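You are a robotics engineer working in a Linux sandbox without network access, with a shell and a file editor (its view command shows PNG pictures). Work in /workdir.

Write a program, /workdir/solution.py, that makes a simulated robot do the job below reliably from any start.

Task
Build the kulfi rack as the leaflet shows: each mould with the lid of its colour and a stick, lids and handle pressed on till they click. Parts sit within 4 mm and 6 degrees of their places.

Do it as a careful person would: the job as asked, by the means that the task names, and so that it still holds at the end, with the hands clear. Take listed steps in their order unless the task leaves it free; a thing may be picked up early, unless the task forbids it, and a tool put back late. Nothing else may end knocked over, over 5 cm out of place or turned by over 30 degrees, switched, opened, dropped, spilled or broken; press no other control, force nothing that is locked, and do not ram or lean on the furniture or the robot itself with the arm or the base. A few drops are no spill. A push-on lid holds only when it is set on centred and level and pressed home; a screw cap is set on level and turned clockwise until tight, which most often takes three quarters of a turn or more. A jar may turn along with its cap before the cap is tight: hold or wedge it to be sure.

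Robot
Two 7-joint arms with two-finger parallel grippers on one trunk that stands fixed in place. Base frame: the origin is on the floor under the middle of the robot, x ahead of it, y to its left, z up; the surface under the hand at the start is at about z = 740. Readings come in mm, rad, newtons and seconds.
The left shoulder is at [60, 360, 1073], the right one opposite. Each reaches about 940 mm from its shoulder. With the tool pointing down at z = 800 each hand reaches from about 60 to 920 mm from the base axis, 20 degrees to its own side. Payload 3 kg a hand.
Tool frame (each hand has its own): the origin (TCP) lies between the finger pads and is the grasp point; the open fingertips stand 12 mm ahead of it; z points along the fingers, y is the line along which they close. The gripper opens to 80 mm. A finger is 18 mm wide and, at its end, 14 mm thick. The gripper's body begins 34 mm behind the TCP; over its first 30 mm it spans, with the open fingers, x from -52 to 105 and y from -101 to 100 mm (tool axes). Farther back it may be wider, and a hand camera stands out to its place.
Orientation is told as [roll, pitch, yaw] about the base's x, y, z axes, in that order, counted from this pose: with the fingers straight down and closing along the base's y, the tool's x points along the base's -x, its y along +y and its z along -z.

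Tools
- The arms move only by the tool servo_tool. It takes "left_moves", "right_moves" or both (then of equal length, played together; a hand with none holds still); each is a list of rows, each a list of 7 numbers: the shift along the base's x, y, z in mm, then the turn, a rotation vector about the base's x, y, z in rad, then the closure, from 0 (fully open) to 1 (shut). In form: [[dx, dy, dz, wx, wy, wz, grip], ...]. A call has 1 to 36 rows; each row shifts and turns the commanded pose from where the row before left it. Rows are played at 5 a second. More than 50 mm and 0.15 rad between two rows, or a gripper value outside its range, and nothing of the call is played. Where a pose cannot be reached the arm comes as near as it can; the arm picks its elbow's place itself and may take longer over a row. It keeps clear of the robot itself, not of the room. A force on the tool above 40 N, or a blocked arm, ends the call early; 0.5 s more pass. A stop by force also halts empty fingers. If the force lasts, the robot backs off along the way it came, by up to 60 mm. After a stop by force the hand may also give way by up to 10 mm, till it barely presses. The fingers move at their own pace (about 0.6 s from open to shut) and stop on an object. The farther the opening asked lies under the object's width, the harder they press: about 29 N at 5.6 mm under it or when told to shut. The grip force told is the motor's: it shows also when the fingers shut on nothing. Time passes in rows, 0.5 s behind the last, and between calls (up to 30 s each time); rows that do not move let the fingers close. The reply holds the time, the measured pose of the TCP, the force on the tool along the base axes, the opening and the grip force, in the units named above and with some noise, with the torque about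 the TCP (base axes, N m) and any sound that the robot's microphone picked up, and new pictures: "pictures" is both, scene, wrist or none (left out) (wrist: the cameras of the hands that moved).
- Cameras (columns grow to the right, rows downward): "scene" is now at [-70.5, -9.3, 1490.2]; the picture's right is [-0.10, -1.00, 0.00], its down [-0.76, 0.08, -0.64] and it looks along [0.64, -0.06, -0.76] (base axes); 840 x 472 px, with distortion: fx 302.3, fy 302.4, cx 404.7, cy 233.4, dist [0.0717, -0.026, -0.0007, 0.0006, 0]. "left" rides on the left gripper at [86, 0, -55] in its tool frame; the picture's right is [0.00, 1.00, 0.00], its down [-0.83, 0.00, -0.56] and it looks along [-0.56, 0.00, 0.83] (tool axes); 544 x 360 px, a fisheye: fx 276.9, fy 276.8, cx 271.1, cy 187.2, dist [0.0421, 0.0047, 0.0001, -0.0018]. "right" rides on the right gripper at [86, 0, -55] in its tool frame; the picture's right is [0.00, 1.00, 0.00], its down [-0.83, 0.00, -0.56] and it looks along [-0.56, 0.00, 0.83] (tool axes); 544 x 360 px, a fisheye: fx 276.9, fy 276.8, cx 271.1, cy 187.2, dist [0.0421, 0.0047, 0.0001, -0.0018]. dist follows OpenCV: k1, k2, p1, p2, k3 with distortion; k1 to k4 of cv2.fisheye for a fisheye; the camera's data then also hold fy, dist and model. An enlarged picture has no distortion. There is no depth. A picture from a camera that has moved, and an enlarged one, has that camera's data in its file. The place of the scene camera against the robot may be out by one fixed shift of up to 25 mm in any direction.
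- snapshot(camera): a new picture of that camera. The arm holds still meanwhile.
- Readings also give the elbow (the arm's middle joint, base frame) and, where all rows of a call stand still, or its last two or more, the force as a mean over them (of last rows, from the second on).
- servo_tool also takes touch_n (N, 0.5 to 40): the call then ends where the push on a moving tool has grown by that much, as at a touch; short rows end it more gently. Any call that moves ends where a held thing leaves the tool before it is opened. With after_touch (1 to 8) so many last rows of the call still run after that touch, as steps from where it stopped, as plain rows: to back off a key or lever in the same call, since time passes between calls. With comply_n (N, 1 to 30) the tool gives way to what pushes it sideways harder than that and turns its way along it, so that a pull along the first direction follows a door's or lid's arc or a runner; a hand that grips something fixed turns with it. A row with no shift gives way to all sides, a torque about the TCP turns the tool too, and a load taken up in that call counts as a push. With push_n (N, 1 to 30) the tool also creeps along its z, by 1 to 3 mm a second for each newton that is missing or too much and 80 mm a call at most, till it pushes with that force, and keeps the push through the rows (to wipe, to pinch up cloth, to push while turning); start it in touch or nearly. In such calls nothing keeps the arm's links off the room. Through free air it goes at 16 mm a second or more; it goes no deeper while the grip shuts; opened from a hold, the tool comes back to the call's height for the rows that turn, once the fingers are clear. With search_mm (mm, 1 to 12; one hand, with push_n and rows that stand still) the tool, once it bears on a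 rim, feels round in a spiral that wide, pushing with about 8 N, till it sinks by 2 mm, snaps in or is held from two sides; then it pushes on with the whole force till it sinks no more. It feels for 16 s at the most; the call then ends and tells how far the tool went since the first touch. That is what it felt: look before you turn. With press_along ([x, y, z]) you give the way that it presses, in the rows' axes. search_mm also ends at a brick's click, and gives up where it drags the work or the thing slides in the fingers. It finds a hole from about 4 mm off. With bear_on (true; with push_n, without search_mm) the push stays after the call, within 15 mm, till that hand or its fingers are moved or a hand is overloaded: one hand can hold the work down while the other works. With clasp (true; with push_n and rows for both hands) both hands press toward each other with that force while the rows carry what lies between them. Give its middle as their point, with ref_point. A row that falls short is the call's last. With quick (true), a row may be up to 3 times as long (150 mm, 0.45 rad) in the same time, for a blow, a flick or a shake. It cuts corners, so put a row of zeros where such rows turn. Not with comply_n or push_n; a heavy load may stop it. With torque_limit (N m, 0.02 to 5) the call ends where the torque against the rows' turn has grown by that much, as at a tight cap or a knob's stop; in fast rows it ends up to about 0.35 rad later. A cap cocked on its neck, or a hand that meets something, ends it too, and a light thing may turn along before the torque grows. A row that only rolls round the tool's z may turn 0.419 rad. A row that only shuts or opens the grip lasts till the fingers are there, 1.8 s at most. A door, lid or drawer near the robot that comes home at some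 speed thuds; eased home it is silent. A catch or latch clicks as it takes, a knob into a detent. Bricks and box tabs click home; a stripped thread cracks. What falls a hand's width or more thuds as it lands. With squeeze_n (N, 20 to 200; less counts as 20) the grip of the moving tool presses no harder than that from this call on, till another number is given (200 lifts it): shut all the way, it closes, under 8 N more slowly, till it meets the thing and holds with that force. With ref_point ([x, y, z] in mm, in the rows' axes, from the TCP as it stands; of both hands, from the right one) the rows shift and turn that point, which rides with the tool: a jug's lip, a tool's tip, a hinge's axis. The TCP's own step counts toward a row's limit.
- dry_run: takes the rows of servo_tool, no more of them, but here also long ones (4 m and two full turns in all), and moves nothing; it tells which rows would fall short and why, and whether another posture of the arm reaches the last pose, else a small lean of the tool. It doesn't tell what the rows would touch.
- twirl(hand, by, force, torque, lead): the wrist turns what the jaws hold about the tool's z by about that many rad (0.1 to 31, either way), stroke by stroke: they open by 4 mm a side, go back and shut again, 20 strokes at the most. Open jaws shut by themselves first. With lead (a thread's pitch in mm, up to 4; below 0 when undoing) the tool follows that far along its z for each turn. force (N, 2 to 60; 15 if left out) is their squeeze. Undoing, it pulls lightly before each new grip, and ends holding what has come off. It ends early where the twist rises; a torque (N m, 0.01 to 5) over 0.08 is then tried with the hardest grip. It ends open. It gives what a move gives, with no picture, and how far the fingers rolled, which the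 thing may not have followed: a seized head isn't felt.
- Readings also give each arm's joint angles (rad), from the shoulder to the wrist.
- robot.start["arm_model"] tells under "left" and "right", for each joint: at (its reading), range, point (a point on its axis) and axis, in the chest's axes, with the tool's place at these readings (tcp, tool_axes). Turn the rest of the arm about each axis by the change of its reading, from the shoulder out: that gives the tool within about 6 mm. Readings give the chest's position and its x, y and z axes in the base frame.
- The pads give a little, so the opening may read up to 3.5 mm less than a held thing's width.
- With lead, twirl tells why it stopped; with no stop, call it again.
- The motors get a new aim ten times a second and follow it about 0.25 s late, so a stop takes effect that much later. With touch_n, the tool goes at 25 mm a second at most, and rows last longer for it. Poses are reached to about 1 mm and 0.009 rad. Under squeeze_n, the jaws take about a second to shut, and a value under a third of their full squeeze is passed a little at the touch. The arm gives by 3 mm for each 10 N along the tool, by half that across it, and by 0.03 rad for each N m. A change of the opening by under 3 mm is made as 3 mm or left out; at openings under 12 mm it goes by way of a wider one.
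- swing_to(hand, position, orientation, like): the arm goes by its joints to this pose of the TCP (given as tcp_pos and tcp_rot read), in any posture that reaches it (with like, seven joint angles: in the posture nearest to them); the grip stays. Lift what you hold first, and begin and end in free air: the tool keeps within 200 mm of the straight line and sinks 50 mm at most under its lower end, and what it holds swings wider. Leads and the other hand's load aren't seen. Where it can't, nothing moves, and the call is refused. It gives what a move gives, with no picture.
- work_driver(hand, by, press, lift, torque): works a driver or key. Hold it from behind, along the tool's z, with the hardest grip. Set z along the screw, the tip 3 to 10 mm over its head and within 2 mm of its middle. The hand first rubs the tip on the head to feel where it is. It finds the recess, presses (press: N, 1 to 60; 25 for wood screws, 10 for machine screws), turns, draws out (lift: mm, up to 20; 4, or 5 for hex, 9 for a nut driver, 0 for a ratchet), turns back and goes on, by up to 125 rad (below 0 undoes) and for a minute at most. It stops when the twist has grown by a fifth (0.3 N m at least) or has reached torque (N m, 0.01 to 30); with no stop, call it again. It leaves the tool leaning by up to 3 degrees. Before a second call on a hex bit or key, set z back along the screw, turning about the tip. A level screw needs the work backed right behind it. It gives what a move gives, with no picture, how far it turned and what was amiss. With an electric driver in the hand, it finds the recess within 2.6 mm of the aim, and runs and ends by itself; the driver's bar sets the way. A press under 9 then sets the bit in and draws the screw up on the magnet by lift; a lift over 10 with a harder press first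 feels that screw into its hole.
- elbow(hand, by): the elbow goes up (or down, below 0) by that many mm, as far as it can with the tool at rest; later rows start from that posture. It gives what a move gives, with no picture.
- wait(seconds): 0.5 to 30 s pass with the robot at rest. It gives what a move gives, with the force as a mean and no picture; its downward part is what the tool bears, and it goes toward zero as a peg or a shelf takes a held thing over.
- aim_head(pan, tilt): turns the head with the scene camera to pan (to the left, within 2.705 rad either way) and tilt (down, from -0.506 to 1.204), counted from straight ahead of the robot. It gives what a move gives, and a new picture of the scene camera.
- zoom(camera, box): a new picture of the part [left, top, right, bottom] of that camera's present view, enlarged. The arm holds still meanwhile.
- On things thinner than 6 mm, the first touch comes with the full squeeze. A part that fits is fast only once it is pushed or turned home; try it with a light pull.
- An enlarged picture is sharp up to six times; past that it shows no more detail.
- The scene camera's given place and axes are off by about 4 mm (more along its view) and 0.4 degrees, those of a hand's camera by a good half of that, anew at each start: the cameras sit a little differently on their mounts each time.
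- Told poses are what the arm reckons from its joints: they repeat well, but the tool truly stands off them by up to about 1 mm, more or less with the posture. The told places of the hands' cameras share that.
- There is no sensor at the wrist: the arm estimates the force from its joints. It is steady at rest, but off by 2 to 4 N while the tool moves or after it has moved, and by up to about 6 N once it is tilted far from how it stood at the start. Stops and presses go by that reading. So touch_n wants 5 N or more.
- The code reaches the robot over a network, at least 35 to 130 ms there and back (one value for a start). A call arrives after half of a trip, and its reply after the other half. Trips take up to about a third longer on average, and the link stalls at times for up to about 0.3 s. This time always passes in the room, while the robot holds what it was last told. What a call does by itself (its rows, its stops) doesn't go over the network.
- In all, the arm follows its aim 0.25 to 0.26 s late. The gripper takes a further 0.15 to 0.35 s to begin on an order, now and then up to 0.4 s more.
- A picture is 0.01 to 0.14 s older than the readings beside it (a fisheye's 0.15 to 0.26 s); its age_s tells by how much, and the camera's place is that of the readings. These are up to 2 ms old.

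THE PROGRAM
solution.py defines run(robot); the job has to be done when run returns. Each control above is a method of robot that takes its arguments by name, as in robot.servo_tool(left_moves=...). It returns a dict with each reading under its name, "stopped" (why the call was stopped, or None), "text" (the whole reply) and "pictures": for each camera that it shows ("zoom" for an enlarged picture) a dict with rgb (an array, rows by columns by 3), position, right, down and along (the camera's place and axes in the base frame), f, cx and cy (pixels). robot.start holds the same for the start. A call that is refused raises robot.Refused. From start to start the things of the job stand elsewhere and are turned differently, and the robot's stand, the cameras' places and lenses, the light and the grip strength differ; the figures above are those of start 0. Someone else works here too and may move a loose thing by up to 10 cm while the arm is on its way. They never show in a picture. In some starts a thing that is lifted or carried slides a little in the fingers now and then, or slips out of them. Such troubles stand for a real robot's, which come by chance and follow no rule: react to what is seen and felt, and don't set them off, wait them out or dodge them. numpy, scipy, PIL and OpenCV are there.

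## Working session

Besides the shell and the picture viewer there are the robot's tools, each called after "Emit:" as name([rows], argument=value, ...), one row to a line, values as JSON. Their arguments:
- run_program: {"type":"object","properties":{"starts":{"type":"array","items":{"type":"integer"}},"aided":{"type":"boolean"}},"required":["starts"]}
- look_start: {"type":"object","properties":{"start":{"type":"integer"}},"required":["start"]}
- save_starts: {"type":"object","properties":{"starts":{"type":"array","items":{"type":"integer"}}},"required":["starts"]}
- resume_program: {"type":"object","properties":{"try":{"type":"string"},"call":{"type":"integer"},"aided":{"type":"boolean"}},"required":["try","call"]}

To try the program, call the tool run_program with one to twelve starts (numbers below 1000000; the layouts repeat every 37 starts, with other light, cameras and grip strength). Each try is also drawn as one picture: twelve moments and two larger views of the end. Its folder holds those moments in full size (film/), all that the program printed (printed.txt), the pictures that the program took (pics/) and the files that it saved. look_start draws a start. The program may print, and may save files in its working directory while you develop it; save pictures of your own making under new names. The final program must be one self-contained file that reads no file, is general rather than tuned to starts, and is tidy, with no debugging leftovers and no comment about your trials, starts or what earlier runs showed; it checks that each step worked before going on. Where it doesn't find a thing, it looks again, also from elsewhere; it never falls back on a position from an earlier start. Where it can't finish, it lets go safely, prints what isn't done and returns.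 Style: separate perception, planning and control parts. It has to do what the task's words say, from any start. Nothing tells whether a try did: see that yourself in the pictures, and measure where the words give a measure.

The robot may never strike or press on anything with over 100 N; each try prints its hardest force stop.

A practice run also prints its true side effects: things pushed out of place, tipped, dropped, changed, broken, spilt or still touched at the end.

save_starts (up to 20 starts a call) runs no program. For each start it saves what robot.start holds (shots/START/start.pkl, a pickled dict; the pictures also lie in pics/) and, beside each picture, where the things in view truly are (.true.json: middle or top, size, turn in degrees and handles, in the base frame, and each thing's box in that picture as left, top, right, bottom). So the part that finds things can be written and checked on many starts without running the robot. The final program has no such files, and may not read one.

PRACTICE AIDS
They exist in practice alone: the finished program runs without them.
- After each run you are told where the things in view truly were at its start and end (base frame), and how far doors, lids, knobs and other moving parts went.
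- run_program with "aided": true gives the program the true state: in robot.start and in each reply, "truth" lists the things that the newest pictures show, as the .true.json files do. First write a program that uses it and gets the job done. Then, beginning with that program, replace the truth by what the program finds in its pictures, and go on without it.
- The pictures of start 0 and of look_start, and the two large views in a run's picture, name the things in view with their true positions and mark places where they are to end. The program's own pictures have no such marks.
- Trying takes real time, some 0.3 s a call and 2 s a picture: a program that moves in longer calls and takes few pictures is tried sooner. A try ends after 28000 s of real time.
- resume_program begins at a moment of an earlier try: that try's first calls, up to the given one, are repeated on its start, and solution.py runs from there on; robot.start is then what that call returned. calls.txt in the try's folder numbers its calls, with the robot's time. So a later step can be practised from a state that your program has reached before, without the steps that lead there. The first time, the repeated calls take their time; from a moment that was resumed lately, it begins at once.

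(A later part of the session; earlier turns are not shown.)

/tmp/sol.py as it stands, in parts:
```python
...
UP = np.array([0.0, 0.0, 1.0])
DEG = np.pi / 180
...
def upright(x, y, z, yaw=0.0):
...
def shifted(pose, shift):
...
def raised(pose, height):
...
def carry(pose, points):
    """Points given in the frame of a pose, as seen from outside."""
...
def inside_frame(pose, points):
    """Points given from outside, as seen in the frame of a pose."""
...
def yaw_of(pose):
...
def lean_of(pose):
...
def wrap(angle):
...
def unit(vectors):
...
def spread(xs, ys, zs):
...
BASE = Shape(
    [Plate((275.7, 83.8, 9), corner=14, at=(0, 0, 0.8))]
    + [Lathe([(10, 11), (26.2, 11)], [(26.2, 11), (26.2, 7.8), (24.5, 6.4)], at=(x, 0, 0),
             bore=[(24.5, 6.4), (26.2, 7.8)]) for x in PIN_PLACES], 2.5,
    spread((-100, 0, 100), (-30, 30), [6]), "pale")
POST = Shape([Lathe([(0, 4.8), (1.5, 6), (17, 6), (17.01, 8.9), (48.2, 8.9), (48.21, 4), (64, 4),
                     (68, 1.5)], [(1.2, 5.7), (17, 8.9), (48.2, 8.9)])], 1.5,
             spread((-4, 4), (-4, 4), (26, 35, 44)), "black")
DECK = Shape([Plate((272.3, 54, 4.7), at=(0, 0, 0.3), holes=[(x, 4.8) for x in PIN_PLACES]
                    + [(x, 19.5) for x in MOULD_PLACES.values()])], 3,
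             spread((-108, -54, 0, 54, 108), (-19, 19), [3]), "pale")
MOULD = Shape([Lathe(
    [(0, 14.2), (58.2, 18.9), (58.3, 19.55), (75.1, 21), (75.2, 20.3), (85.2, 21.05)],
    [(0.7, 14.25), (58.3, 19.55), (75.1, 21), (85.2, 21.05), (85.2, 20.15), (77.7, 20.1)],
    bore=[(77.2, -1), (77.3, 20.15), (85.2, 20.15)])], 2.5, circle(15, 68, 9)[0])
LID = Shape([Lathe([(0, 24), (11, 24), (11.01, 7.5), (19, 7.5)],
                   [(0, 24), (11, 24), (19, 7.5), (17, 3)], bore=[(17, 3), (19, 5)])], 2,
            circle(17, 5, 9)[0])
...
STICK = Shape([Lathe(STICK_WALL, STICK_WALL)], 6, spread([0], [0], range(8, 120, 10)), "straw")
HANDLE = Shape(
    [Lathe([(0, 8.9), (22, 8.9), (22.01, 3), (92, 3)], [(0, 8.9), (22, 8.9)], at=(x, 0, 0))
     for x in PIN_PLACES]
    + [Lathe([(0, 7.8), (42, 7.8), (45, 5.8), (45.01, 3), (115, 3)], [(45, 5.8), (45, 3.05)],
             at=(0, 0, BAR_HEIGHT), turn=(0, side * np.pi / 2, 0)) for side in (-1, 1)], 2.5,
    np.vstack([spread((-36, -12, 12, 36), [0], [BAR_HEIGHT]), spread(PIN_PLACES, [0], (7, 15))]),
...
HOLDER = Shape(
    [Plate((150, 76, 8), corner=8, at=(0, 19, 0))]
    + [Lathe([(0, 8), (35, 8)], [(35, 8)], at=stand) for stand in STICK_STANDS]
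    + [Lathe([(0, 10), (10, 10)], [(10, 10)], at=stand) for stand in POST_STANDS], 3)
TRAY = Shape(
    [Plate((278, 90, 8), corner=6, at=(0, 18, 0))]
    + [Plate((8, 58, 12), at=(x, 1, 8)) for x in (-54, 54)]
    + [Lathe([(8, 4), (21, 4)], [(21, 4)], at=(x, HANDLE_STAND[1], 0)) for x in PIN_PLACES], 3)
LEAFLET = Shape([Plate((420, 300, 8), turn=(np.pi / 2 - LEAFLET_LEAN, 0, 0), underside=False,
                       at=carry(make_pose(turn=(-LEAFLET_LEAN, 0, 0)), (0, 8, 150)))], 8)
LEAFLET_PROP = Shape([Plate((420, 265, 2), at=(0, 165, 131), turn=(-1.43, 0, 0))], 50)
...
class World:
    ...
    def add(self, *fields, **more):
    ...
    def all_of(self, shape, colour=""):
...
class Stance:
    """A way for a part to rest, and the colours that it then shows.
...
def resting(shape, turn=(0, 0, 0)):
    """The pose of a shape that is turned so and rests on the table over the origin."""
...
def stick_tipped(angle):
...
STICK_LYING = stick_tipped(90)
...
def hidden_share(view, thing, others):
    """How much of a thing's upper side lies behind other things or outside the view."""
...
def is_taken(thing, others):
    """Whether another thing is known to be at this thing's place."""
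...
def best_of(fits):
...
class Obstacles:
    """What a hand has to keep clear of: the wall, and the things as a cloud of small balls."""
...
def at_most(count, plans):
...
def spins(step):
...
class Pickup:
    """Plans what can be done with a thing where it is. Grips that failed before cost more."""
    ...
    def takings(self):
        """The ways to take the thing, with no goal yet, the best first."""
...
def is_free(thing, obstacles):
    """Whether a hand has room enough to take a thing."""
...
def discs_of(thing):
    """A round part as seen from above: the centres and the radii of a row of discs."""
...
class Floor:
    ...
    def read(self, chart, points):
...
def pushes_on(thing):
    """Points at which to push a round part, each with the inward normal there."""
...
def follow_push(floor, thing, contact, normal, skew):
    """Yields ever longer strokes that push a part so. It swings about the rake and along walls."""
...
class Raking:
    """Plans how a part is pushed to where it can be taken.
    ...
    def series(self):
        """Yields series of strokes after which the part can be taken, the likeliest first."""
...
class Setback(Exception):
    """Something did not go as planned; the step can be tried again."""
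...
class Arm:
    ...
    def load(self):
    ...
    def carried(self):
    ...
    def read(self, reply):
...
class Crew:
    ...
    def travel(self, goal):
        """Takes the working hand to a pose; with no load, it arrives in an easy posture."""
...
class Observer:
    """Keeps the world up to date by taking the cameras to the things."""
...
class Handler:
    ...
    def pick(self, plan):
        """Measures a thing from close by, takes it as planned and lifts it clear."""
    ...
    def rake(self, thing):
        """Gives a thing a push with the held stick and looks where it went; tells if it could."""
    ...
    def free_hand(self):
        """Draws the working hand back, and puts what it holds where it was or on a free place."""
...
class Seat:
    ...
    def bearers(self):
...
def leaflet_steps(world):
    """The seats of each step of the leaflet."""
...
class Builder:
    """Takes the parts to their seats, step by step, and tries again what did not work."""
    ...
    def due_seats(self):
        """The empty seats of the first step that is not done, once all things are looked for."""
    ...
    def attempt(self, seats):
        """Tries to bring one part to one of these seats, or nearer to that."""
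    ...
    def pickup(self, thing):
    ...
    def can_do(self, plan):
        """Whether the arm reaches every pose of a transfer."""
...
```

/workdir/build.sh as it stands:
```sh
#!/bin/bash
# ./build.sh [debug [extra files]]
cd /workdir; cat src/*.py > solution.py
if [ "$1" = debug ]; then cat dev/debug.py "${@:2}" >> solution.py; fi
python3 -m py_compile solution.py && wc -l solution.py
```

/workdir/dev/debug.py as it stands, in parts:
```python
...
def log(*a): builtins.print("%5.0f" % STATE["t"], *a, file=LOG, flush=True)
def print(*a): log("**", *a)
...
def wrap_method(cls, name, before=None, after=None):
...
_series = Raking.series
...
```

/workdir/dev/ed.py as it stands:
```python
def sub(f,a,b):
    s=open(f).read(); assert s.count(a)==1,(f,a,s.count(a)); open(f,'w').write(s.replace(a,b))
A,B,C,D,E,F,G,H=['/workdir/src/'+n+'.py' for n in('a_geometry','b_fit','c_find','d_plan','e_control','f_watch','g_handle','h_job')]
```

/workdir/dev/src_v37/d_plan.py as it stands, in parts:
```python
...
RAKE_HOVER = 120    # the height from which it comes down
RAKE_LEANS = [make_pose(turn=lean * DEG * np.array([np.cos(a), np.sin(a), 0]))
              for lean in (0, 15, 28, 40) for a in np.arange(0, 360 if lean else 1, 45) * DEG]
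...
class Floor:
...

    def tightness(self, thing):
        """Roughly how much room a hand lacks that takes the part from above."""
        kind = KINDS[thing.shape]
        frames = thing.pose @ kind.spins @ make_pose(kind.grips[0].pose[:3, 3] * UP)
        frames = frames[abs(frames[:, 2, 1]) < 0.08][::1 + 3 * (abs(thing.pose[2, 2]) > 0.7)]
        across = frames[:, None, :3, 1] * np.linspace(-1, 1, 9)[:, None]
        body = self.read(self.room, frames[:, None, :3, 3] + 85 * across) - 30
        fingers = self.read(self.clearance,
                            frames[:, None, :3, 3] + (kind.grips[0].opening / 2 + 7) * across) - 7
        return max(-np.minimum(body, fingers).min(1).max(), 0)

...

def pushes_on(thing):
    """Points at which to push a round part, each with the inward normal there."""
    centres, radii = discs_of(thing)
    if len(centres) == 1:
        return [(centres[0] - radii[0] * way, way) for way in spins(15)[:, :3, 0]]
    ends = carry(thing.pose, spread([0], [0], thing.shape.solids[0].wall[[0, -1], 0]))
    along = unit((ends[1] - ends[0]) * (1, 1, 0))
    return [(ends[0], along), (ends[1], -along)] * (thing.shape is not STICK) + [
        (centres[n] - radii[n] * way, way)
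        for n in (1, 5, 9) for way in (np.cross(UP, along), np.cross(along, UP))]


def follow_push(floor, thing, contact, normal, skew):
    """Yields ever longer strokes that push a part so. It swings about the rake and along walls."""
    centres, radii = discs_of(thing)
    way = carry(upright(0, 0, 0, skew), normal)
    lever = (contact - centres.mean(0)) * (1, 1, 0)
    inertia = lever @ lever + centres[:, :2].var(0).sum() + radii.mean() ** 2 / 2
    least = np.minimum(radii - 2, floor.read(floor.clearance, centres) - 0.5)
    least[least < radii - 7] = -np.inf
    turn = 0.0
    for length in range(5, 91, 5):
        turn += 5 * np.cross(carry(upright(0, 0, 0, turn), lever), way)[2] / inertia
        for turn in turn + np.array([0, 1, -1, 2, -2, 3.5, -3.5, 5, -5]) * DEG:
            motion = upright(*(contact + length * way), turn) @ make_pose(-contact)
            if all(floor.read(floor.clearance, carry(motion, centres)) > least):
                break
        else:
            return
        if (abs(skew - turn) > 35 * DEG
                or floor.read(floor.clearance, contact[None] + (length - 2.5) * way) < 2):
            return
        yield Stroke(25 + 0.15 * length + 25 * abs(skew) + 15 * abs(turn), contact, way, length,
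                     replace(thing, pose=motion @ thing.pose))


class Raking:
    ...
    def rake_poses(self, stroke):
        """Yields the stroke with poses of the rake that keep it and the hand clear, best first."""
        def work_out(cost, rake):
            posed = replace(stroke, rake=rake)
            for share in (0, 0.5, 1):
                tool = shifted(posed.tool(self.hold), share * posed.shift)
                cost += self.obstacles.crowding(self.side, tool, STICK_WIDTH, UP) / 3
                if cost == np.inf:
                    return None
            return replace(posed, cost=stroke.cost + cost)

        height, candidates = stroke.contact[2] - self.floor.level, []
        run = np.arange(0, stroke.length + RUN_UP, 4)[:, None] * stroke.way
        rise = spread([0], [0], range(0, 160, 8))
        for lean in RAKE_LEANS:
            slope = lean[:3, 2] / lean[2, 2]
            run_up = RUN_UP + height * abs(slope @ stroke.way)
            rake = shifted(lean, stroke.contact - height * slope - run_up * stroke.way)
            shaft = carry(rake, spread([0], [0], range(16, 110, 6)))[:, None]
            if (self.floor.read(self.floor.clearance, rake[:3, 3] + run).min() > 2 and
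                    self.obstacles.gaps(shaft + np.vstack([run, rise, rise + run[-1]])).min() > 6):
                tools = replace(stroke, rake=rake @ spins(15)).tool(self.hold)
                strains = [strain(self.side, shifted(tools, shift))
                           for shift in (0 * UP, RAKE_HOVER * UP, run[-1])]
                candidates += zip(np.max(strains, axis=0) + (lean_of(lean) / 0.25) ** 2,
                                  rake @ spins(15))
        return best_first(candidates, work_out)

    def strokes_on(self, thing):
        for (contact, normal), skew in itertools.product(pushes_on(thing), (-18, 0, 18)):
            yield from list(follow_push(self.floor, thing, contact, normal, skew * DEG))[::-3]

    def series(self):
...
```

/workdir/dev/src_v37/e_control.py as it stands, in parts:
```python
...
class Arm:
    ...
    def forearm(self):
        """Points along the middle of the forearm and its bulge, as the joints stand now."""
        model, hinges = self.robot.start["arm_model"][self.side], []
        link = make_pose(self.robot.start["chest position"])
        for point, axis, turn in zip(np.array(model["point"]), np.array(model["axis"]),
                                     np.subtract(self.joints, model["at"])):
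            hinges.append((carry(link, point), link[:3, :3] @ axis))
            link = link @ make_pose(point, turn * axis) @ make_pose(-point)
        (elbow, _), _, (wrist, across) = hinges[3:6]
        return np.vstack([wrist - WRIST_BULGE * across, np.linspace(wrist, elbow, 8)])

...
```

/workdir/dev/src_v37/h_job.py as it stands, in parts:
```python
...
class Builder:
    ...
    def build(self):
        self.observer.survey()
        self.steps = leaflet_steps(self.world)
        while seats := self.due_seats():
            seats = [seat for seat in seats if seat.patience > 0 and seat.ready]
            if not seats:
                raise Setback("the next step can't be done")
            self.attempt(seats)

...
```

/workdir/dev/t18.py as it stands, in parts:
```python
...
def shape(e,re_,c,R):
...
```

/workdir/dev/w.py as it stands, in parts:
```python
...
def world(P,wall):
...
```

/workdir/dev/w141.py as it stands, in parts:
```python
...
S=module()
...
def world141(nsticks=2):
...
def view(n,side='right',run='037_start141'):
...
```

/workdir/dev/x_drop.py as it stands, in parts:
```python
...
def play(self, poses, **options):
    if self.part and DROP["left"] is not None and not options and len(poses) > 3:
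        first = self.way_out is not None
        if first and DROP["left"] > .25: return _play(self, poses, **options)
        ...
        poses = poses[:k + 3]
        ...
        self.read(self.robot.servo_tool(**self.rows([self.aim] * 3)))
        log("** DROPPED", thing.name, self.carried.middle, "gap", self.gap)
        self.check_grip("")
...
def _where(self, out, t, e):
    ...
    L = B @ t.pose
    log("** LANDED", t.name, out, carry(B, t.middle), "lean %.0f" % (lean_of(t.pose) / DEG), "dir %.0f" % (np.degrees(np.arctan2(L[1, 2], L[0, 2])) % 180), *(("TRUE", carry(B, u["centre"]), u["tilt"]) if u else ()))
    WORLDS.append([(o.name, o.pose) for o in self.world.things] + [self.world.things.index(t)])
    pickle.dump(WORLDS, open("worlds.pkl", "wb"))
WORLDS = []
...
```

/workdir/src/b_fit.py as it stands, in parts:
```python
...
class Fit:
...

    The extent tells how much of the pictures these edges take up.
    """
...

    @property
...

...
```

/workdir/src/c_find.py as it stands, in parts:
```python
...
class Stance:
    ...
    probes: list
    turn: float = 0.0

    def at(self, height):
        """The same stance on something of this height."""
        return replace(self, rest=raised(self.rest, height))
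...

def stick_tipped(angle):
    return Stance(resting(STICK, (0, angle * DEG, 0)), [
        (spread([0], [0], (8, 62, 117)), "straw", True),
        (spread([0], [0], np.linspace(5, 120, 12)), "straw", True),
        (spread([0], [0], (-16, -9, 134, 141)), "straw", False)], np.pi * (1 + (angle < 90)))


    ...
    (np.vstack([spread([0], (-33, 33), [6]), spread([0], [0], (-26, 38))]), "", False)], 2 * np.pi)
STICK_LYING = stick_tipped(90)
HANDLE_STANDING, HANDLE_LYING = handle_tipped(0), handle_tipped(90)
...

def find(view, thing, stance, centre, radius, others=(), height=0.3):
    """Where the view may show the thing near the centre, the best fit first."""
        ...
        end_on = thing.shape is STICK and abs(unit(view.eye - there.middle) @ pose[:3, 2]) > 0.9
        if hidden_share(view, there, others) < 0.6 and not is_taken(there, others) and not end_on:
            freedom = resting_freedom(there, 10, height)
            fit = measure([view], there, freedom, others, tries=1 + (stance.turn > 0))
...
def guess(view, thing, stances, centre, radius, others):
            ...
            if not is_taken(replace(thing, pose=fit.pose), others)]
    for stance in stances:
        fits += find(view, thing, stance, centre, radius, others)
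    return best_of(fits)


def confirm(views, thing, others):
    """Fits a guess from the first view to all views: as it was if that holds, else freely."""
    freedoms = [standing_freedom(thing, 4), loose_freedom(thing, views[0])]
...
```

```bash
cd /workdir/dev; cat > /tmp/e2.py <<'E'
from ed import *
sub(C,'''def find(view, thing, stance, centre, radius, others=(), height=0.3):''','''def coincides(view, stick, others):
    """Whether the view shows another stick where it would show this one, be it nearer or not."""
    rays, distance = unit(stick.points - view.eye), np.linalg.norm(stick.middle - view.eye)
    return any(np.mean(distance * cKDTree(unit(other.points - view.eye)).query(rays)[0] < 7) > 0.4
               for other in others if other.shape is stick.shape is STICK)


def find(view, thing, stance, centre, radius, others=(), height=0.3):''')
sub(C,'''        if hidden_share(view, there, others) < 0.6 and not is_taken(there, others) and not end_on:
''','''        known = is_taken(there, others) or coincides(view, there, others)
        if not (end_on or known) and hidden_share(view, there, others) < 0.6:
''')
sub(C,'''    for stance in stances:
        fits += find(view, thing, stance, centre, radius, others)
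    return best_of(fits)
''','''    for stance in stances:
        fits += [replace(fit, quality=fit.quality * stance.odds)
                 for fit in find(view, thing, stance, centre, radius, others)]
    fits = best_of(fits)
    guesses = [replace(thing, pose=fit.pose) for fit in fits]
    return [fit for n, fit in enumerate(fits) if not coincides(view, guesses[n], guesses[:n])]
''')
sub(C,'''    turn: float = 0.0

    def at''','''    turn: float = 0.0
    odds: float = 1.0       # below 1 for a stance that parts seldom have

    def at''')
sub(C,'''def stick_tipped(angle):
    return Stance(resting(STICK, (0, angle * DEG, 0)), [
        (spread([0], [0], (8, 62, 117)), "straw", True),
        (spread([0], [0], np.linspace(5, 120, 12)), "straw", True),
        (spread([0], [0], (-16, -9, 134, 141)), "straw", False)], np.pi * (1 + (angle < 90)))
''','''def stick_tipped(angle, turn=2 * np.pi, odds=0.8):
    return Stance(resting(STICK, (0, angle * DEG, 0)), [
        (spread([0], [0], (8, 62, 117)), "straw", True),
        (spread([0], [0], np.linspace(5, 120, 12)), "straw", True),
        (spread([0], [0], (-16, -9, 134, 141)), "straw", False)], turn, odds)
''')
sub(C,'STICK_LYING = stick_tipped(90)','STICK_LYING = stick_tipped(90, np.pi, 1.0)')

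sub(D,'''def pushes_on(thing):
    """Points at which to push a round part, each with the inward normal there."""
    centres, radii = discs_of(thing)
    if len(centres) == 1:
        return [(centres[0] - radii[0] * way, way) for way in spins(15)[:, :3, 0]]
    ends = carry(thing.pose, spread([0], [0], thing.shape.solids[0].wall[[0, -1], 0]))
    along = unit((ends[1] - ends[0]) * (1, 1, 0))
    return [(ends[0], along), (ends[1], -along)] * (thing.shape is not STICK) + [
        (centres[n] - radii[n] * way, way)
        for n in (1, 5, 9) for way in (np.cross(UP, along), np.cross(along, UP))]
''','''def pushes_on(floor, thing):
    """Points at which to push a round part, each with the inward normal and the push's skew.

    The end of a stick is pushed squarely, a little off a wall that it lies against.
    """
    centres, radii = discs_of(thing)
    if len(centres) == 1:
        return [(centres[0] - radii[0] * way, way, skew)
                for way in spins(15)[:, :3, 0] for skew in SKEWS]
    ends = carry(thing.pose, spread([0], [0], thing.shape.solids[0].wall[[0, -1], 0]))
    along = unit((ends[1] - ends[0]) * (1, 1, 0))
    sideways, skews = np.array([np.cross(UP, along), np.cross(along, UP)]), SKEWS
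    if thing.shape is STICK:
        beside = floor.read(floor.clearance, ends[:, None] + 5 * sideways)
        ends, skews = ends + 1.5 * (beside < 1) @ -sideways, [0.0]
    return [(end, way, skew) for end, way in zip(ends, (along, -along)) for skew in skews] + [
        (centres[n] - radii[n] * way, way, skew)
        for n in (1, 5, 9) for way in sideways for skew in SKEWS]
''')
sub(D,'''RAKE_LEANS = [''','''SKEWS = np.radians([-18, 0, 18])
RAKE_LEANS = [''')
sub(D,'''        if (abs(skew - turn) > 35 * DEG
                or floor.read(floor.clearance, contact[None] + (length - 2.5) * way) < 2):
            return
''','''        if (abs(skew - turn) > 35 * DEG
                or not floor.lets_by(contact, contact[None] + (length - 2.5) * way)):
            return
''')
sub(D,'''    def tightness(self, thing):''','''    def lets_by(self, contact, track):
        """Whether a rake's tip can follow a track, as near to a wall as it meets the part."""
        needed = np.clip(self.read(self.clearance, contact[None]) - 1.5, -2, 2)
        return self.read(self.clearance, track).min() > needed

    def tightness(self, thing):''')
sub(D,'''            if (self.floor.read(self.floor.clearance, rake[:3, 3] + run).min() > 2 and
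''','''            if (self.floor.lets_by(stroke.contact, rake[:3, 3] + run) and
''')
sub(D,'''        for (contact, normal), skew in itertools.product(pushes_on(thing), (-18, 0, 18)):
            yield from list(follow_push(self.floor, thing, contact, normal, skew * DEG))[::-3]
''','''        for push in pushes_on(self.floor, thing):
            yield from list(follow_push(self.floor, thing, *push))[::-3]
''')
E
PYTHONPATH=. python3 /tmp/e2.py; cat > t59.py <<'E'
from w141 import *
from collections import Counter
import time
w,steps=world141(2)
sticks=w.all_of(S.STICK); L=w.all_of(S.LEAFLET)[0].pose; B=w.all_of(S.BASE)[0].pose
def lie(F,x,y,a): return F@S.upright(x,y,-740,a*S.DEG)@S.STICK_LYING.rest
sticks[3].pose=S.raised(sticks[3].pose,-3000); sticks[3].carrier=None
st=sticks[2]; st.carrier=None
for name,pose in [('leaf',lie(L,94,-4,0)),('leaf0',lie(L,94,1,0)),('leafmid',lie(L,0,-2.5,0)),('leafleft',lie(L,-100,-2.5,0)),('base',lie(B,70,54,9)),('base0',lie(B,0,44.5,0)),('mid',lie(B,0,95,0)),('diag',lie(B,20,95,40))]:
    st.pose=pose; t0=time.time()
    print('==',name,'free',S.is_free(st,S.Obstacles(w,st)))
    for side in ('right',):
        plans=S.Pickup(sticks[1],S.Obstacles(w,sticks[1]),Counter()).takings()
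        plan=next(p for p in plans if p.side==side)
        for out in S.at_most(2,S.Raking(w,st,sticks[1],side,plan.hold).series()):
            print('  ',*['[c%.0f at %s way %.0f len %d lean %.0f -> %s]'%(k.cost,S.inside_frame(B,k.contact).round()[:2],np.degrees(np.arctan2(*(k.way@B[:3,:2])[::-1])),k.length,S.lean_of(k.rake)/S.DEG,S.inside_frame(B,k.after.middle).round()[:2]) for k in out])
    print('   t %.1f'%(time.time()-t0))
E
(python3 t58.py > /tmp/t58.txt &) ; time python3 t59.py; sleep 60; cat /tmp/t58.txt
```

```text
== leaf free False
   [c43 at [-81. 140.] way 1 len 90 lean 15 -> [ 72. 146.]] [c36 at [120. 151.] way -69 len 10 lean 0 -> [ 75. 142.]] [c46 at [ 12. 145.] way -4 len 90 lean 15 -> [158. 111.]]
   [c43 at [-81. 140.] way 1 len 90 lean 15 -> [ 72. 146.]] [c36 at [120. 151.] way -69 len 10 lean 0 -> [ 75. 142.]] [c46 at [ 12. 145.] way -4 len 90 lean 15 -> [158. 111.]] [c39 at [103. 140.] way -27 len 90 lean 0 -> [238.  70.]]
   t 9.1
== leaf0 free False
   [c43 at [-81. 145.] way 1 len 90 lean 15 -> [ 72. 149.]] [c49 at [  9. 146.] way 1 len 90 lean 15 -> [152. 115.]] [c35 at [154. 117.] way -105 len 15 lean 0 -> [148. 100.]]
   [c43 at [-81. 145.] way 1 len 90 lean 15 -> [ 72. 149.]] [c49 at [  9. 146.] way 1 len 90 lean 15 -> [152. 115.]] [c35 at [154. 117.] way -105 len 15 lean 0 -> [148. 100.]] [c39 at [ 96. 135.] way -34 len 90 lean 0 -> [223.  50.]]
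   t 8.1
== leafmid free False
   [c52 at [-175.  140.] way 1 len 75 lean 40 -> [-37. 144.]] [c42 at [-100.  141.] way 1 len 75 lean 28 -> [ 38. 147.]] [c33 at [-25. 143.] way 2 len 45 lean 15 -> [ 83. 148.]]
   [c52 at [-175.  140.] way 1 len 75 lean 40 -> [-37. 144.]] [c42 at [-100.  141.] way 1 len 75 lean 28 -> [ 38. 147.]] [c33 at [-25. 143.] way 2 len 45 lean 15 -> [ 83. 148.]] [c27 at [ 20. 145.] way 2 len 5 lean 0 -> [ 88. 148.]]
   t 4.6
== leafleft free False
   t 3.8
== base free False
   [c42 at [118.  59.] way 81 len 30 lean 0 -> [78. 70.]] [c40 at [77. 72.] way -46 len 20 lean 0 -> [92. 55.]] [c37 at [140.  62.] way 83 len 15 lean 0 -> [95. 63.]] [c35 at [94. 65.] way -52 len 5 lean 0 -> [98. 59.]]
   [c42 at [118.  59.] way 81 len 30 lean 0 -> [78. 70.]] [c40 at [77. 72.] way -46 len 20 lean 0 -> [92. 55.]] [c37 at [140.  62.] way 83 len 15 lean 0 -> [95. 63.]] [c35 at [94. 65.] way -52 len 5 lean 0 -> [98. 59.]] [c35 at [98. 57.] way 88 len 15 lean 0 -> [98. 74.]]
   t 7.8
== base0 free False
   [c41 at [-62.  46.] way 0 len 90 lean 15 -> [90. 44.]] [c39 at [27. 46.] way -1 len 90 lean 0 -> [180.  42.]]
   [c41 at [-62.  46.] way 0 len 90 lean 15 -> [90. 44.]] [c36 at [27. 46.] way -1 len 75 lean 0 -> [165.  43.]]
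   t 2.3
== mid free False
   [c40 at [-62.  95.] way 0 len 90 lean 15 -> [90. 95.]] [c34 at [90. 93.] way 90 len 55 lean 0 -> [ 90. 150.]]
   [c40 at [-62.  95.] way 0 len 90 lean 15 -> [90. 95.]] [c41 at [90. 93.] way 108 len 55 lean 0 -> [ 73. 147.]]
   t 3.8
== diag free False
   [c41 at [-28.  55.] way 40 len 90 lean 0 -> [ 93. 148.]] [c37 at [134. 173.] way 124 len 25 lean 0 -> [ 97. 151.]]
   [c41 at [-28.  55.] way 40 len 90 lean 0 -> [ 93. 148.]] [c37 at [ 54. 118.] way 124 len 30 lean 0 -> [ 85. 150.]]
   t 5.4
real	0m45.396s
user	0m44.470s
sys	0m0.108s
```

```bash
cd /workdir; sleep 45; cat /tmp/t58.txt | cut -c1-150; ls shots | head -3; python3 - <<'E'
import pickle,json,glob,numpy as np
st=pickle.load(open(glob.glob('/workdir/shots/*/start.pkl')[0],'rb'))
am=json.loads(json.dumps(st['arm_model'],default=lambda a:np.asarray(a).tolist()))
W=json.load(open('/workdir/dev/world141.json'))
open('/workdir/dev/x_world141.py','w').write('\n\nARM_MODEL = %r\nW141 = %r\n'%(am,W))
E
cat > dev/x_resume.py <<'E'


# ---- practice only: goes on from a rack that lacks two sticks
SH = {'tray': TRAY, 'deck': DECK, 'handle': HANDLE, 'base': BASE, 'leaflet': LEAFLET, 'prop': LEAFLET_PROP, 'holder': HOLDER, 'post': POST, 'stick': STICK, 'mould': MOULD, 'lid': LID}
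RNG = np.random.default_rng(int(time.time() * 1000) % 2 ** 31)
_init = Builder.__init__
def init(self, robot):
    start = dict(robot.start); pics = {}
    for cam in ("scene", "left", "right"):
        out = robot.snapshot(camera=cam); pics[cam] = out["pictures"][cam]
    start.update({k: v for k, v in out.items() if k != "pictures"}); start["pictures"] = pics; start.setdefault("arm_model", ARM_MODEL)
    robot.start = start
    _init(self, robot)
Builder.__init__ = init
def in_base(p): return inside_frame(STATE["world"].all_of(BASE)[0].pose, p).round().astype(int)
def direction(t): L = np.linalg.inv(STATE["world"].all_of(BASE)[0].pose) @ t.pose; return round(np.degrees(np.arctan2(L[1, 2], L[0, 2])) % 180)
def _where(self, out, t, e):
    key = t.name.split()[-1]
    T = [u for u in STATE["truth"] if u["name"].endswith(key) and t.colour in u["name"]]
    u = min(T, key=lambda u: np.linalg.norm(u["centre"] - t.middle)) if T else None
    log("** LANDED", t.name, out, in_base(t.middle), "lean %.0f" % (lean_of(t.pose) / DEG), "dir", direction(t), *(("TRUE", in_base(u["centre"]), u["tilt"]) if u else ()))
    WORLDS.append([(o.name, o.pose, o.lost) for o in self.world.things] + [self.world.things.index(t)])
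    pickle.dump(WORLDS, open("worlds.pkl", "wb"))
WORLDS = []
wrap_method(Observer, "locate", after=_where)
def series(self):
    for out in _series(self):
        STATE["series"] = out; yield out
Raking.series = series
_look_at_hold = Observer.look_at_hold
def look_at_hold(self):
    if traceback.extract_stack()[-2].name == "rake":
        k = STATE["series"][0]
        log("** STROKE of", len(STATE["series"]), "at", in_base(k.contact)[:2], "way %.0f" % np.degrees(wrap(np.arctan2(k.way[1], k.way[0]) - yaw_of(self.world.all_of(BASE)[0].pose))), "len", k.length, "lean %.0f" % (lean_of(k.rake) / DEG), "->", in_base(k.after.middle)[:2], direction(k.after))
    _look_at_hold(self)
Observer.look_at_hold = look_at_hold
def carry_on(self):
    while seats := self.due_seats():
        seats = [seat for seat in seats if seat.patience > 0 and seat.ready]
        if not seats: raise Setback("the next step can't be done")
        self.attempt(seats)
def drop(self, seat, x, y, h):
    plan = next(p for p in self.pickup(seat.part).takings() if self.can_do(p))
    self.handler.pick(plan); arm = self.crew.arm; thing = arm.part
    B = self.world.all_of(BASE)[0].pose
    goal = shifted(arm.aim, carry(B, (x, y, h)) - carry(arm.carried.pose, (0, 0, 62.5)) + 62.5 * UP)
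    self.crew.travel(goal)
    rows = arm.rows([shifted(arm.aim, k * RNG.normal(0, 1, 3) * 0 + k * np.r_[DRIFT[0], 0]) for k in range(1, 8)])
    for r in rows[arm.side + "_moves"]: r[6] = 1 - 14 / 80
    arm.read(arm.robot.servo_tool(**rows)); arm.aim = arm.pose
    log("** DROPPED", in_base(arm.carried.middle))
    thing.lost_at = arm.carried.middle; arm.part = None; arm.opening = 22
DRIFT = [np.zeros(2)]
def build(self):
    w = self.world; STATE.update(world=w, builder=self)
    for n, c, p, car in W141["things"]: w.add(n, SH[n.split()[-1]], np.array(p), c)
    w.wall, w.borders = np.array(W141["wall"]), np.array(W141["borders"])
    self.observer.head.shift = np.array(W141["head"])
    for s, a in self.crew.arms.items(): a.correction = np.array(W141["corr"][s])
    self.steps = leaflet_steps(w)[:5]; used = []
    for seat in sum(self.steps[:4], []) + self.steps[4][:SEATED]:
        t = next(t for t in seat.choices if t not in used); used.append(t)
        t.pose = seat.pose(); seat.part = t; t.carrier = seat.bearers[0].carrier or seat.bearers[0]
    for t, at in zip(w.all_of(STICK)[SEATED:], [(700, -80, 900), (760, -80, 900)]): t.lost_at = np.array(at, float)
    carry_on(self)
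    for n in range(ROUNDS):
        for seat in self.seats: seat.patience = 10
        self.observer.sweeps = 0
        a = RNG.uniform(0, 2 * np.pi); DRIFT[0] = RNG.uniform(0, 5) * np.array([np.cos(a), np.sin(a)])
        try: drop(self, self.steps[4][RNG.integers(4)], RNG.uniform(-120, 120), RNG.uniform(-10, 90), 160)
        except Setback as why: log("** drop failed", why); self.handler.free_hand()
        t0 = STATE["t"]; carry_on(self); log("** RECOVERED in %.0f s" % (STATE["t"] - t0))
Builder.build = build
E
printf 'SEATED, ROUNDS = 2, 0\n' > dev/x_par.py; ./build.sh debug dev/x_world141.py dev/x_resume.py dev/x_par.py
```

```text
542 | 397 |  q0.43 [841 -11] L90 |  q0.36 [ 786 -116] L35 |  q0.32 [835 -90] L60 |  q0.00 [ 649 -321] L0
554 | 403 |  q0.50 [ 855 -134] L60 | * q0.46 [ 805 -100] L90 |  q0.32 [ 829 -105] L60 |  q0.31 [851 -99] L60
571 | 379 |  q0.49 [735 -10] L60 | * q0.36 [806 -99] L90 |  q0.31 [ 804 -118] L60 |  q0.18 [741 -21] L90
580 | 396 |  q0.45 [839 -15] L60 | * q0.42 [ 810 -103] L90 |  q0.30 [839 -87] L60 |  q0.22 [856 -81] L35
589 | 470 |  q0.37 [632   7] L90 | * q0.32 [ 801 -111] L90 |  q0.29 [594 -16] L90 |  q0.29 [649  -4] L60
606 | 419 | * q0.51 [ 807 -102] L90 |  q0.50 [777 103] L60 |  q0.30 [ 834 -101] L35 |  q0.00 [ 649 -321] L0
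618 | 322 |  q0.72 [ 730 -127] L90 | * q0.36 [ 802 -105] L90 |  q0.00 [ 649 -321] L0
635 | 319 |  q0.67 [ 730 -127] L90 | * q0.36 [816 -92] L90 |  q0.28 [ 778 -145] L35 |  q0.00 [ 649 -321] L0
656 | 334 |  q0.76 [ 730 -127] L90 | * q0.60 [ 808 -103] L90 |  q0.39 [ 643 -316] L1
678 | 332 |  q0.71 [ 730 -127] L90 | * q0.68 [ 808 -102] L90 |  q0.36 [ 680 -203] L60 |  q0.21 [ 664 -233] L35
727 | 318 |  q0.68 [ 731 -127] L90 | * q0.42 [ 811 -103] L90 |  q0.31 [ 788 -136] L35 |  q0.00 [ 649 -321] L0
748 | 434 | * q0.60 [ 810 -103] L90 |  q0.58 [628  -2] L60 |  q0.53 [ 726 -139] L90 |  q0.41 [634   0] L90
764 | 393 |  q0.74 [ 731 -126] L90 |  q0.40 [ 774 -149] L60 |  q0.31 [ 650 -319] L1 |  q0.16 [606 -67] L35
779 | 353 |  q0.73 [ 731 -126] L90 | * q0.64 [ 808 -103] L90 |  q0.33 [913  39] L35 |  q0.30 [849 -96] L60
798 | 324 |  q0.75 [ 731 -127] L90 | * q0.39 [ 810 -104] L90 |  q0.31 [ 795 -118] L35 |  q0.00 [ 649 -321] L0
810 | 383 | * q0.73 [ 811 -100] L90 |  q0.71 [ 732 -125] L90 |  q0.33 [ 645 -309] L4 |  q0.29 [ 658 -211] L60
857 | 428 | * q0.65 [ 804 -108] L90 |  q0.42 [709  80] L35 |  q0.39 [ 869 -104] L60 |  q0.35 [625  17] L60
978 | 377 |  q0.82 [ 732 -125] L90 | * q0.70 [ 810 -101] L90 |  q0.60 [ 669 -192] L60 |  q0.46 [690  87] L35
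996 | 318 |  q0.64 [ 731 -127] L90 | * q0.38 [ 810 -103] L90 |  q0.28 [ 779 -144] L35 |  q0.22 [855 -90] L35
1011 | 334 |  q0.75 [ 731 -127] L90 | * q0.55 [ 808 -102] L90 |  q0.36 [ 643 -317] L1
1067 | 377 |  q0.77 [ 732 -125] L90 | * q0.72 [ 810 -101] L90 |  q0.63 [ 667 -192] L60 |  q0.41 [688  85] L35
1085 | 434 |  q0.48 [ 697 -137] L60 | * q0.45 [ 809 -105] L90 |  q0.38 [611 -20] L60 |  q0.37 [ 758 -138] L90
1094 | 393 |  q0.75 [ 731 -127] L90 | * q0.46 [817 -98] L90 |  q0.00 [ 650 -320] L5
1134 | 437 |  q0.45 [685 -99] L90 |  q0.44 [683 -64] L35 | * q0.31 [ 806 -108] L90 |  q0.29 [ 677 -100] L60
1205 | 462 |  q0.67 [686 -98] L90 |  q0.43 [ 640 -318] L3 |  q0.30 [884 -99] L35 |  q0.23 [ 792 -134] L35
1304 | 461 |  q0.50 [686 -97] L90 |  q0.48 [ 648 -325] L2 |  q0.44 [ 766 -163] L35 |  q0.37 [ 741 -262] L90
1367 | 462 |  q0.64 [686 -99] L90 |  q0.45 [614 -12] L90 |  q0.33 [694 -85] L60 | * q0.31 [ 803 -111] L90
0
1
10
2985 solution.py
```

Emit:
resume_program(try="037_start141", call=1565, aided=true)

```text
start 141: the program ran to its end; ended at 4498 s after 373 calls; force stops 0; side effects: none; picture: runs/040_start141/film.png
truly, at the start (base frame, mm): kulfi rack base middle [699.0, -13.0, 753.0], turned -137.0 degrees; rack post middle [633.0, -255.0, 782.0], turned -112.0 degrees; rack post middle [606.0, -321.0, 782.0], turned -112.0 degrees; holed deck middle [606.0, 80.0, 762.0], turned -135.0 degrees; orange kulfi mould middle [799.0, 282.0, 782.0], turned 82.0 degrees; bamboo stick middle [677.0, -253.0, 810.0], turned -112.0 degrees; green kulfi mould middle [827.0, 128.0, 782.0], turned 97.0 degrees; bamboo stick middle [663.0, -286.0, 810.0], turned -112.0 degrees; pink kulfi mould middle [894.0, 195.0, 782.0], turned 171.0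 degrees; bamboo stick middle [650.0, -320.0, 810.0], turned -112.0 degrees; purple kulfi mould middle [743.0, 227.0, 782.0], turned -173.0 degrees; bamboo stick middle [636.0, -353.0, 810.0], turned -112.0 degrees; orange mould lid middle [415.0, -120.0, 749.0], turned 92.0 degrees; green mould lid middle [450.0, -21.0, 749.0], turned 41.0 degrees; pink mould lid middle [548.0, -214.0, 749.0], turned 45.0 degrees; purple mould lid middle [537.0, -136.0, 749.0], turned -46.0 degrees
truly, at the end (base frame, mm): kulfi rack base middle [699.0, -13.0, 753.0], turned -137.0 degrees; rack post middle [788.0, 71.0, 784.0], turned 5.0 degrees; rack post middle [611.0, -97.0, 784.0], turned -31.0 degrees; holed deck middle [699.0, -14.0, 800.0], turned 43.0 degrees; orange kulfi mould middle [757.0, 42.0, 792.0], turned 62.0 degrees; bamboo stick middle [640.0, -70.0, 817.0], turned 133.0 degrees; green kulfi mould middle [720.0, 5.0, 792.0], turned -173.0 degrees; bamboo stick middle [679.0, -32.0, 817.0], turned 10.0 degrees; pink kulfi mould middle [678.0, -32.0, 792.0], turned -97.0 degrees; bamboo stick middle [720.0, 5.0, 817.0], turned -139.0 degrees; purple kulfi mould middle [641.0, -70.0, 792.0], turned 163.0 degrees; bamboo stick middle [757.0, 41.0, 817.0], turned -108.0 degrees; orange mould lid middle [757.0, 42.0, 837.0], turned 43.0 degrees; green mould lid middle [720.0, 5.0, 837.0], turned 36.0 degrees; pink mould lid middle [678.0, -32.0, 837.0], turned 48.0 degrees; purple mould lid middle [641.0, -70.0, 837.0], turned -49.0 degrees
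 4345 ** STROKE of 2 at [-84 138] way 0 len 90 lean 15 -> [ 68 143] 3
 4380 ** locate stick [ 746.6 -164.1  741.3]
 4414 ** located stick True [ 745.9 -164.7  743.9] lean 90
 4414 ** LANDED stick True [ 69 143   4] lean 90 dir 180 TRUE [ 69 144   2] 90
 4485 ** untwist right [  1.7  26.2  15.2 126.  130.2  58.7  16.2]
 4498 ** The rack is built.
```

```bash
cd /workdir; grep -E "\*\*|STEP" runs/040_start141/log.txt | grep -vE "untwist|located" | cut -c1-130; tail -1 runs/040_start141/log.txt
```

```text
    0 ** locate stick [700. -80. 900.]
 3726 ** LANDED stick True [70 53  3] lean 90 dir 173 TRUE [70 54  2] 90
 3726 ** locate stick [760. -80. 900.]
 4152 ** LANDED stick True [-22 140   1] lean 90 dir 0 TRUE [-21 141   2] 90
 4161 ** STEP RAKE stick [685.  -98.5 742.6] r-7:0
 4183 ** STROKE of 1 at [ 7 59] way -6 len 90 lean 0 -> [158  43] 174
 4217 ** locate stick [ 613.  -152.5  742.6]
 4249 ** LANDED stick True [114  45   4] lean 90 dir 0 TRUE [113  46   3] 90
 4271 STEP pink stick r+77:28 [ 647.1 -123.8  743.4]
 4317 ** STEP RAKE stick [ 810.5 -100.8  741.3] r-7:0
 4345 ** STROKE of 2 at [-84 138] way 0 len 90 lean 15 -> [ 68 143] 3
 4380 ** locate stick [ 746.6 -164.1  741.3]
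 4414 ** LANDED stick True [ 69 143   4] lean 90 dir 180 TRUE [ 69 144   2] 90
 4436 STEP purple stick r+84:22 [ 745.9 -164.7  743.9]
 4498 ** The rack is built.
 4498 real 737 s
```

```bash
cd /workdir; awk '$1>=3726 && $1<=4152' runs/040_start141/log.txt | grep -E " fit[0-9]+ (inspect|confirm|<listcomp>)" | cut -c1-150 | head -70
```

```text
 3726  fit33 confirm stick q0.64 d [-0.2 -0.3  0.1] lean 90.0 dyaw -0.0 ERR [-1.2  0.1  0.6] tilt 90
 3726  fit34 confirm stick q0.65 d [-0.3 -0.4  0.4] lean 89.9 dyaw -177.1 ERR [-1.2  0.1  0.8] tilt 90
 3746  fit51 inspect stick q0.61 d [16.6  5.3  0. ] lean 90.0 dyaw 1.1 ERR [13.1  7.9  0.5] tilt 90
 3750  fit52 inspect stick q0.52 d [-1.6  1.4  0. ] lean 60.0 dyaw 7.2 ERR [-32.5 -41.2  31. ] tilt 90
 3761  fit64 inspect stick q0.51 d [ 1.1  1.  -0. ] lean 90.0 dyaw 0.0 ERR [-0.8 -0.   0.5] tilt 90
 3772  fit65 confirm stick q0.42 d [ 0.1  0.  -0.1] lean 90.0 dyaw -0.0 ERR [-0.7 -0.   0.4] tilt 90
 3772  fit66 confirm stick q0.45 d [-0.2 -0.3 -0.7] lean 89.8 dyaw -14.4 ERR [-1.  -0.3 -0.2] tilt 90
 3777  fit67 inspect stick q0.39 d [-17.1   4.1   0. ] lean 35.0 dyaw 22.8 ERR [-103.8  105.6  -24.4] tilt 180
 3795  fit81 inspect stick q0.65 d [ 3.4 -2.6  0. ] lean 90.0 dyaw -179.8 ERR [ 1.4 -2.8  0.5] tilt 90
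 3799  fit82 inspect stick q0.46 d [6.1 1.5 0. ] lean 60.0 dyaw 9.5 ERR [ -22.1 -177.5   31.1] tilt 90
 3810  fit83 confirm stick q0.26 d [-3.9 -3.4  0. ] lean 60.0 dyaw -3.8 ERR [ -26.1 -180.9   31.1] tilt 90
 3810  fit84 confirm stick q0.28 d [  0.6   3.1 -14.1] lean 58.2 dyaw 4.2 ERR [ -21.5 -174.4   17. ] tilt 90
 3851  fit104 inspect stick q0.67 d [ 1.8 -1.   0. ] lean 90.0 dyaw -0.4 ERR [ 4.1 -0.2  0.5] tilt 90
 3866  fit123 inspect stick q0.50 d [-0.2  2.  -0. ] lean 90.0 dyaw -0.5 ERR [-0.8 -0.   0.5] tilt 90
 3877  fit124 confirm stick q0.45 d [-0.3 -0.2 -0. ] lean 90.0 dyaw -179.9 ERR [-1.1 -0.2  0.4] tilt 90
 3877  fit125 confirm stick q0.46 d [-0.3 -0.2 -0.1] lean 89.8 dyaw 175.2 ERR [-1.1 -0.2  0.4] tilt 90
 3895  fit144 inspect stick q0.66 d [ 1.5 -1.3  0. ] lean 90.0 dyaw -0.4 ERR [ 4.3 -0.1  0.5] tilt 90
 3908  fit145 inspect stick q0.34 d [ 9.5  7.  -0. ] lean 90.0 dyaw -0.0 ERR [224.7 401.8 -74.5] tilt 0
 3908  fit146 confirm stick q0.36 d [ 1.2  1.4 -0. ] lean 90.0 dyaw -0.3 ERR [225.9 403.2 -74.5] tilt 0
 3908  fit147 confirm stick q0.41 d [ 27.2  -4.6 -33.6] lean 52.9 dyaw 13.8 ERR [ 251.9  397.2 -108.1] tilt 0
 3920  fit159 inspect stick q0.59 d [ 0.9  1.  -0. ] lean 90.0 dyaw 179.5 ERR [0.1 2.1 0.5] tilt 90
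 3938  fit160 confirm stick q0.42 d [ 0.7 -0.7 -0.1] lean 90.0 dyaw -0.6 ERR [0.8 1.4 0.4] tilt 90
 3938  fit161 confirm stick q0.48 d [ 0.7 -0.8 -1.1] lean 90.6 dyaw -179.7 ERR [ 0.8  1.3 -0.6] tilt 90
 3942  fit162 inspect stick q0.36 d [ -6.3 -16.7   0. ] lean 60.0 dyaw 4.1 ERR [ -25.6 -109.    30.9] tilt 90
 3954  fit177 inspect stick q0.88 d [6.  9.3 0. ] lean 90.0 dyaw 0.0 ERR [-57.7  48.1 -74.5] tilt 0
 3972  fit178 confirm stick q0.94 d [3.5 3.4 0. ] lean 90.0 dyaw -179.8 ERR [-54.3  51.5 -74.5] tilt 0
 3972  fit179 confirm stick q0.37 d [-3.2 -2.7 -2.9] lean 99.8 dyaw 0.4 ERR [-60.9  45.4 -77.4] tilt 0
 3975  fit180 inspect stick q0.40 d [ 3.3 -6.  -0. ] lean 35.0 dyaw -9.3 ERR [-116.8   68.2   50.6] tilt 90
 3996  fit196 inspect stick q0.51 d [ 6.3  7.5 -0. ] lean 90.0 dyaw -0.3 ERR [-0.7 -0.1  0.5] tilt 90
 4008  fit197 confirm stick q0.49 d [-0.3 -0.2 -0.2] lean 90.0 dyaw 0.1 ERR [-1.  -0.3  0.4] tilt 90
 4008  fit198 confirm stick q0.50 d [-0.3 -0.3 -0.3] lean 89.8 dyaw -11.2 ERR [-1.  -0.4  0.2] tilt 90
 4013  fit199 inspect stick q0.39 d [-3.4 15.4  0. ] lean 35.0 dyaw 14.5 ERR [ -16.1 -197.9   50.6] tilt 90
 4024  fit200 confirm stick q0.23 d [ 0.2 -0.   0. ] lean 35.0 dyaw 0.4 ERR [ -15.9 -197.9   50.6] tilt 90
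 4024  fit201 confirm stick q0.31 d [-5.3 -8.5  1.7] lean 14.2 dyaw 5.9 ERR [ -21.4 -206.3   52.3] tilt 90
 4024  fit202 confirm stick q0.23 d [12.5 -0.9 -0.2] lean 28.9 dyaw 7.5 ERR [  -3.7 -198.8   50.4] tilt 90
 4040  fit221 inspect stick q0.43 d [12.5  6.   0. ] lean 90.0 dyaw 0.0 ERR [24.7 19.5  0.5] tilt 90
 4043  fit222 inspect stick q0.61 d [14.9  1.7  0. ] lean 35.0 dyaw 25.3 ERR [169.5  -7.6 -24.4] tilt 0
 4055  fit239 inspect stick q0.64 d [-0.6  0.2  0. ] lean 90.0 dyaw -0.0 ERR [-26.3 -36.4   0.5] tilt 90
 4067  fit258 inspect stick q0.36 d [ 3.9 -7.9  0. ] lean 35.1 dyaw -15.7 ERR [-100.     9.9   50.6] tilt 90
 4071  fit259 inspect stick q0.51 d [7.2 5.9 0. ] lean 60.0 dyaw 5.6 ERR [ -23.5 -204.9   30.9] tilt 90
 4082  fit260 confirm stick q0.29 d [-0. -0.  0.] lean 60.0 dyaw -0.0 ERR [ -23.5 -204.9   30.9] tilt 90
 4082  fit261 confirm stick q0.38 d [ 10.    3.2 -30.8] lean 82.6 dyaw -7.2 ERR [ -13.5 -201.6    0.2] tilt 90
 4096  fit276 inspect stick q0.97 d [-7.7 -5.6 -0. ] lean 90.0 dyaw -0.0 ERR [-69.5  36.3 -74.5] tilt 0
 4108  fit277 confirm stick q0.52 d [3.4 3.4 0. ] lean 90.0 dyaw -0.0 ERR [-66.   39.7 -74.5] tilt 0
 4108  fit278 confirm stick q0.42 d [-0.6 -1.3  5.3] lean 89.5 dyaw 174.2 ERR [-70.   35.  -69.2] tilt 0
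 4111  fit279 inspect stick q0.31 d [-6.3 -7.  -0. ] lean 35.0 dyaw 11.5 ERR [-140.1    3.1  -24.4] tilt 180
 4134  fit299 inspect stick q0.42 d [-9.3 -7.3  0. ] lean 90.0 dyaw 0.0 ERR [17.8 19.1  0.5] tilt 90
 4152  fit300 confirm stick q0.34 d [0.3 0.7 0. ] lean 90.0 dyaw 0.3 ERR [18.1 19.8  0.5] tilt 90
 4152  fit301 confirm stick q0.55 d [-17.3 -17.9  -1.2] lean 90.4 dyaw -178.2 ERR [ 0.5  1.2 -0.7] tilt 90
```

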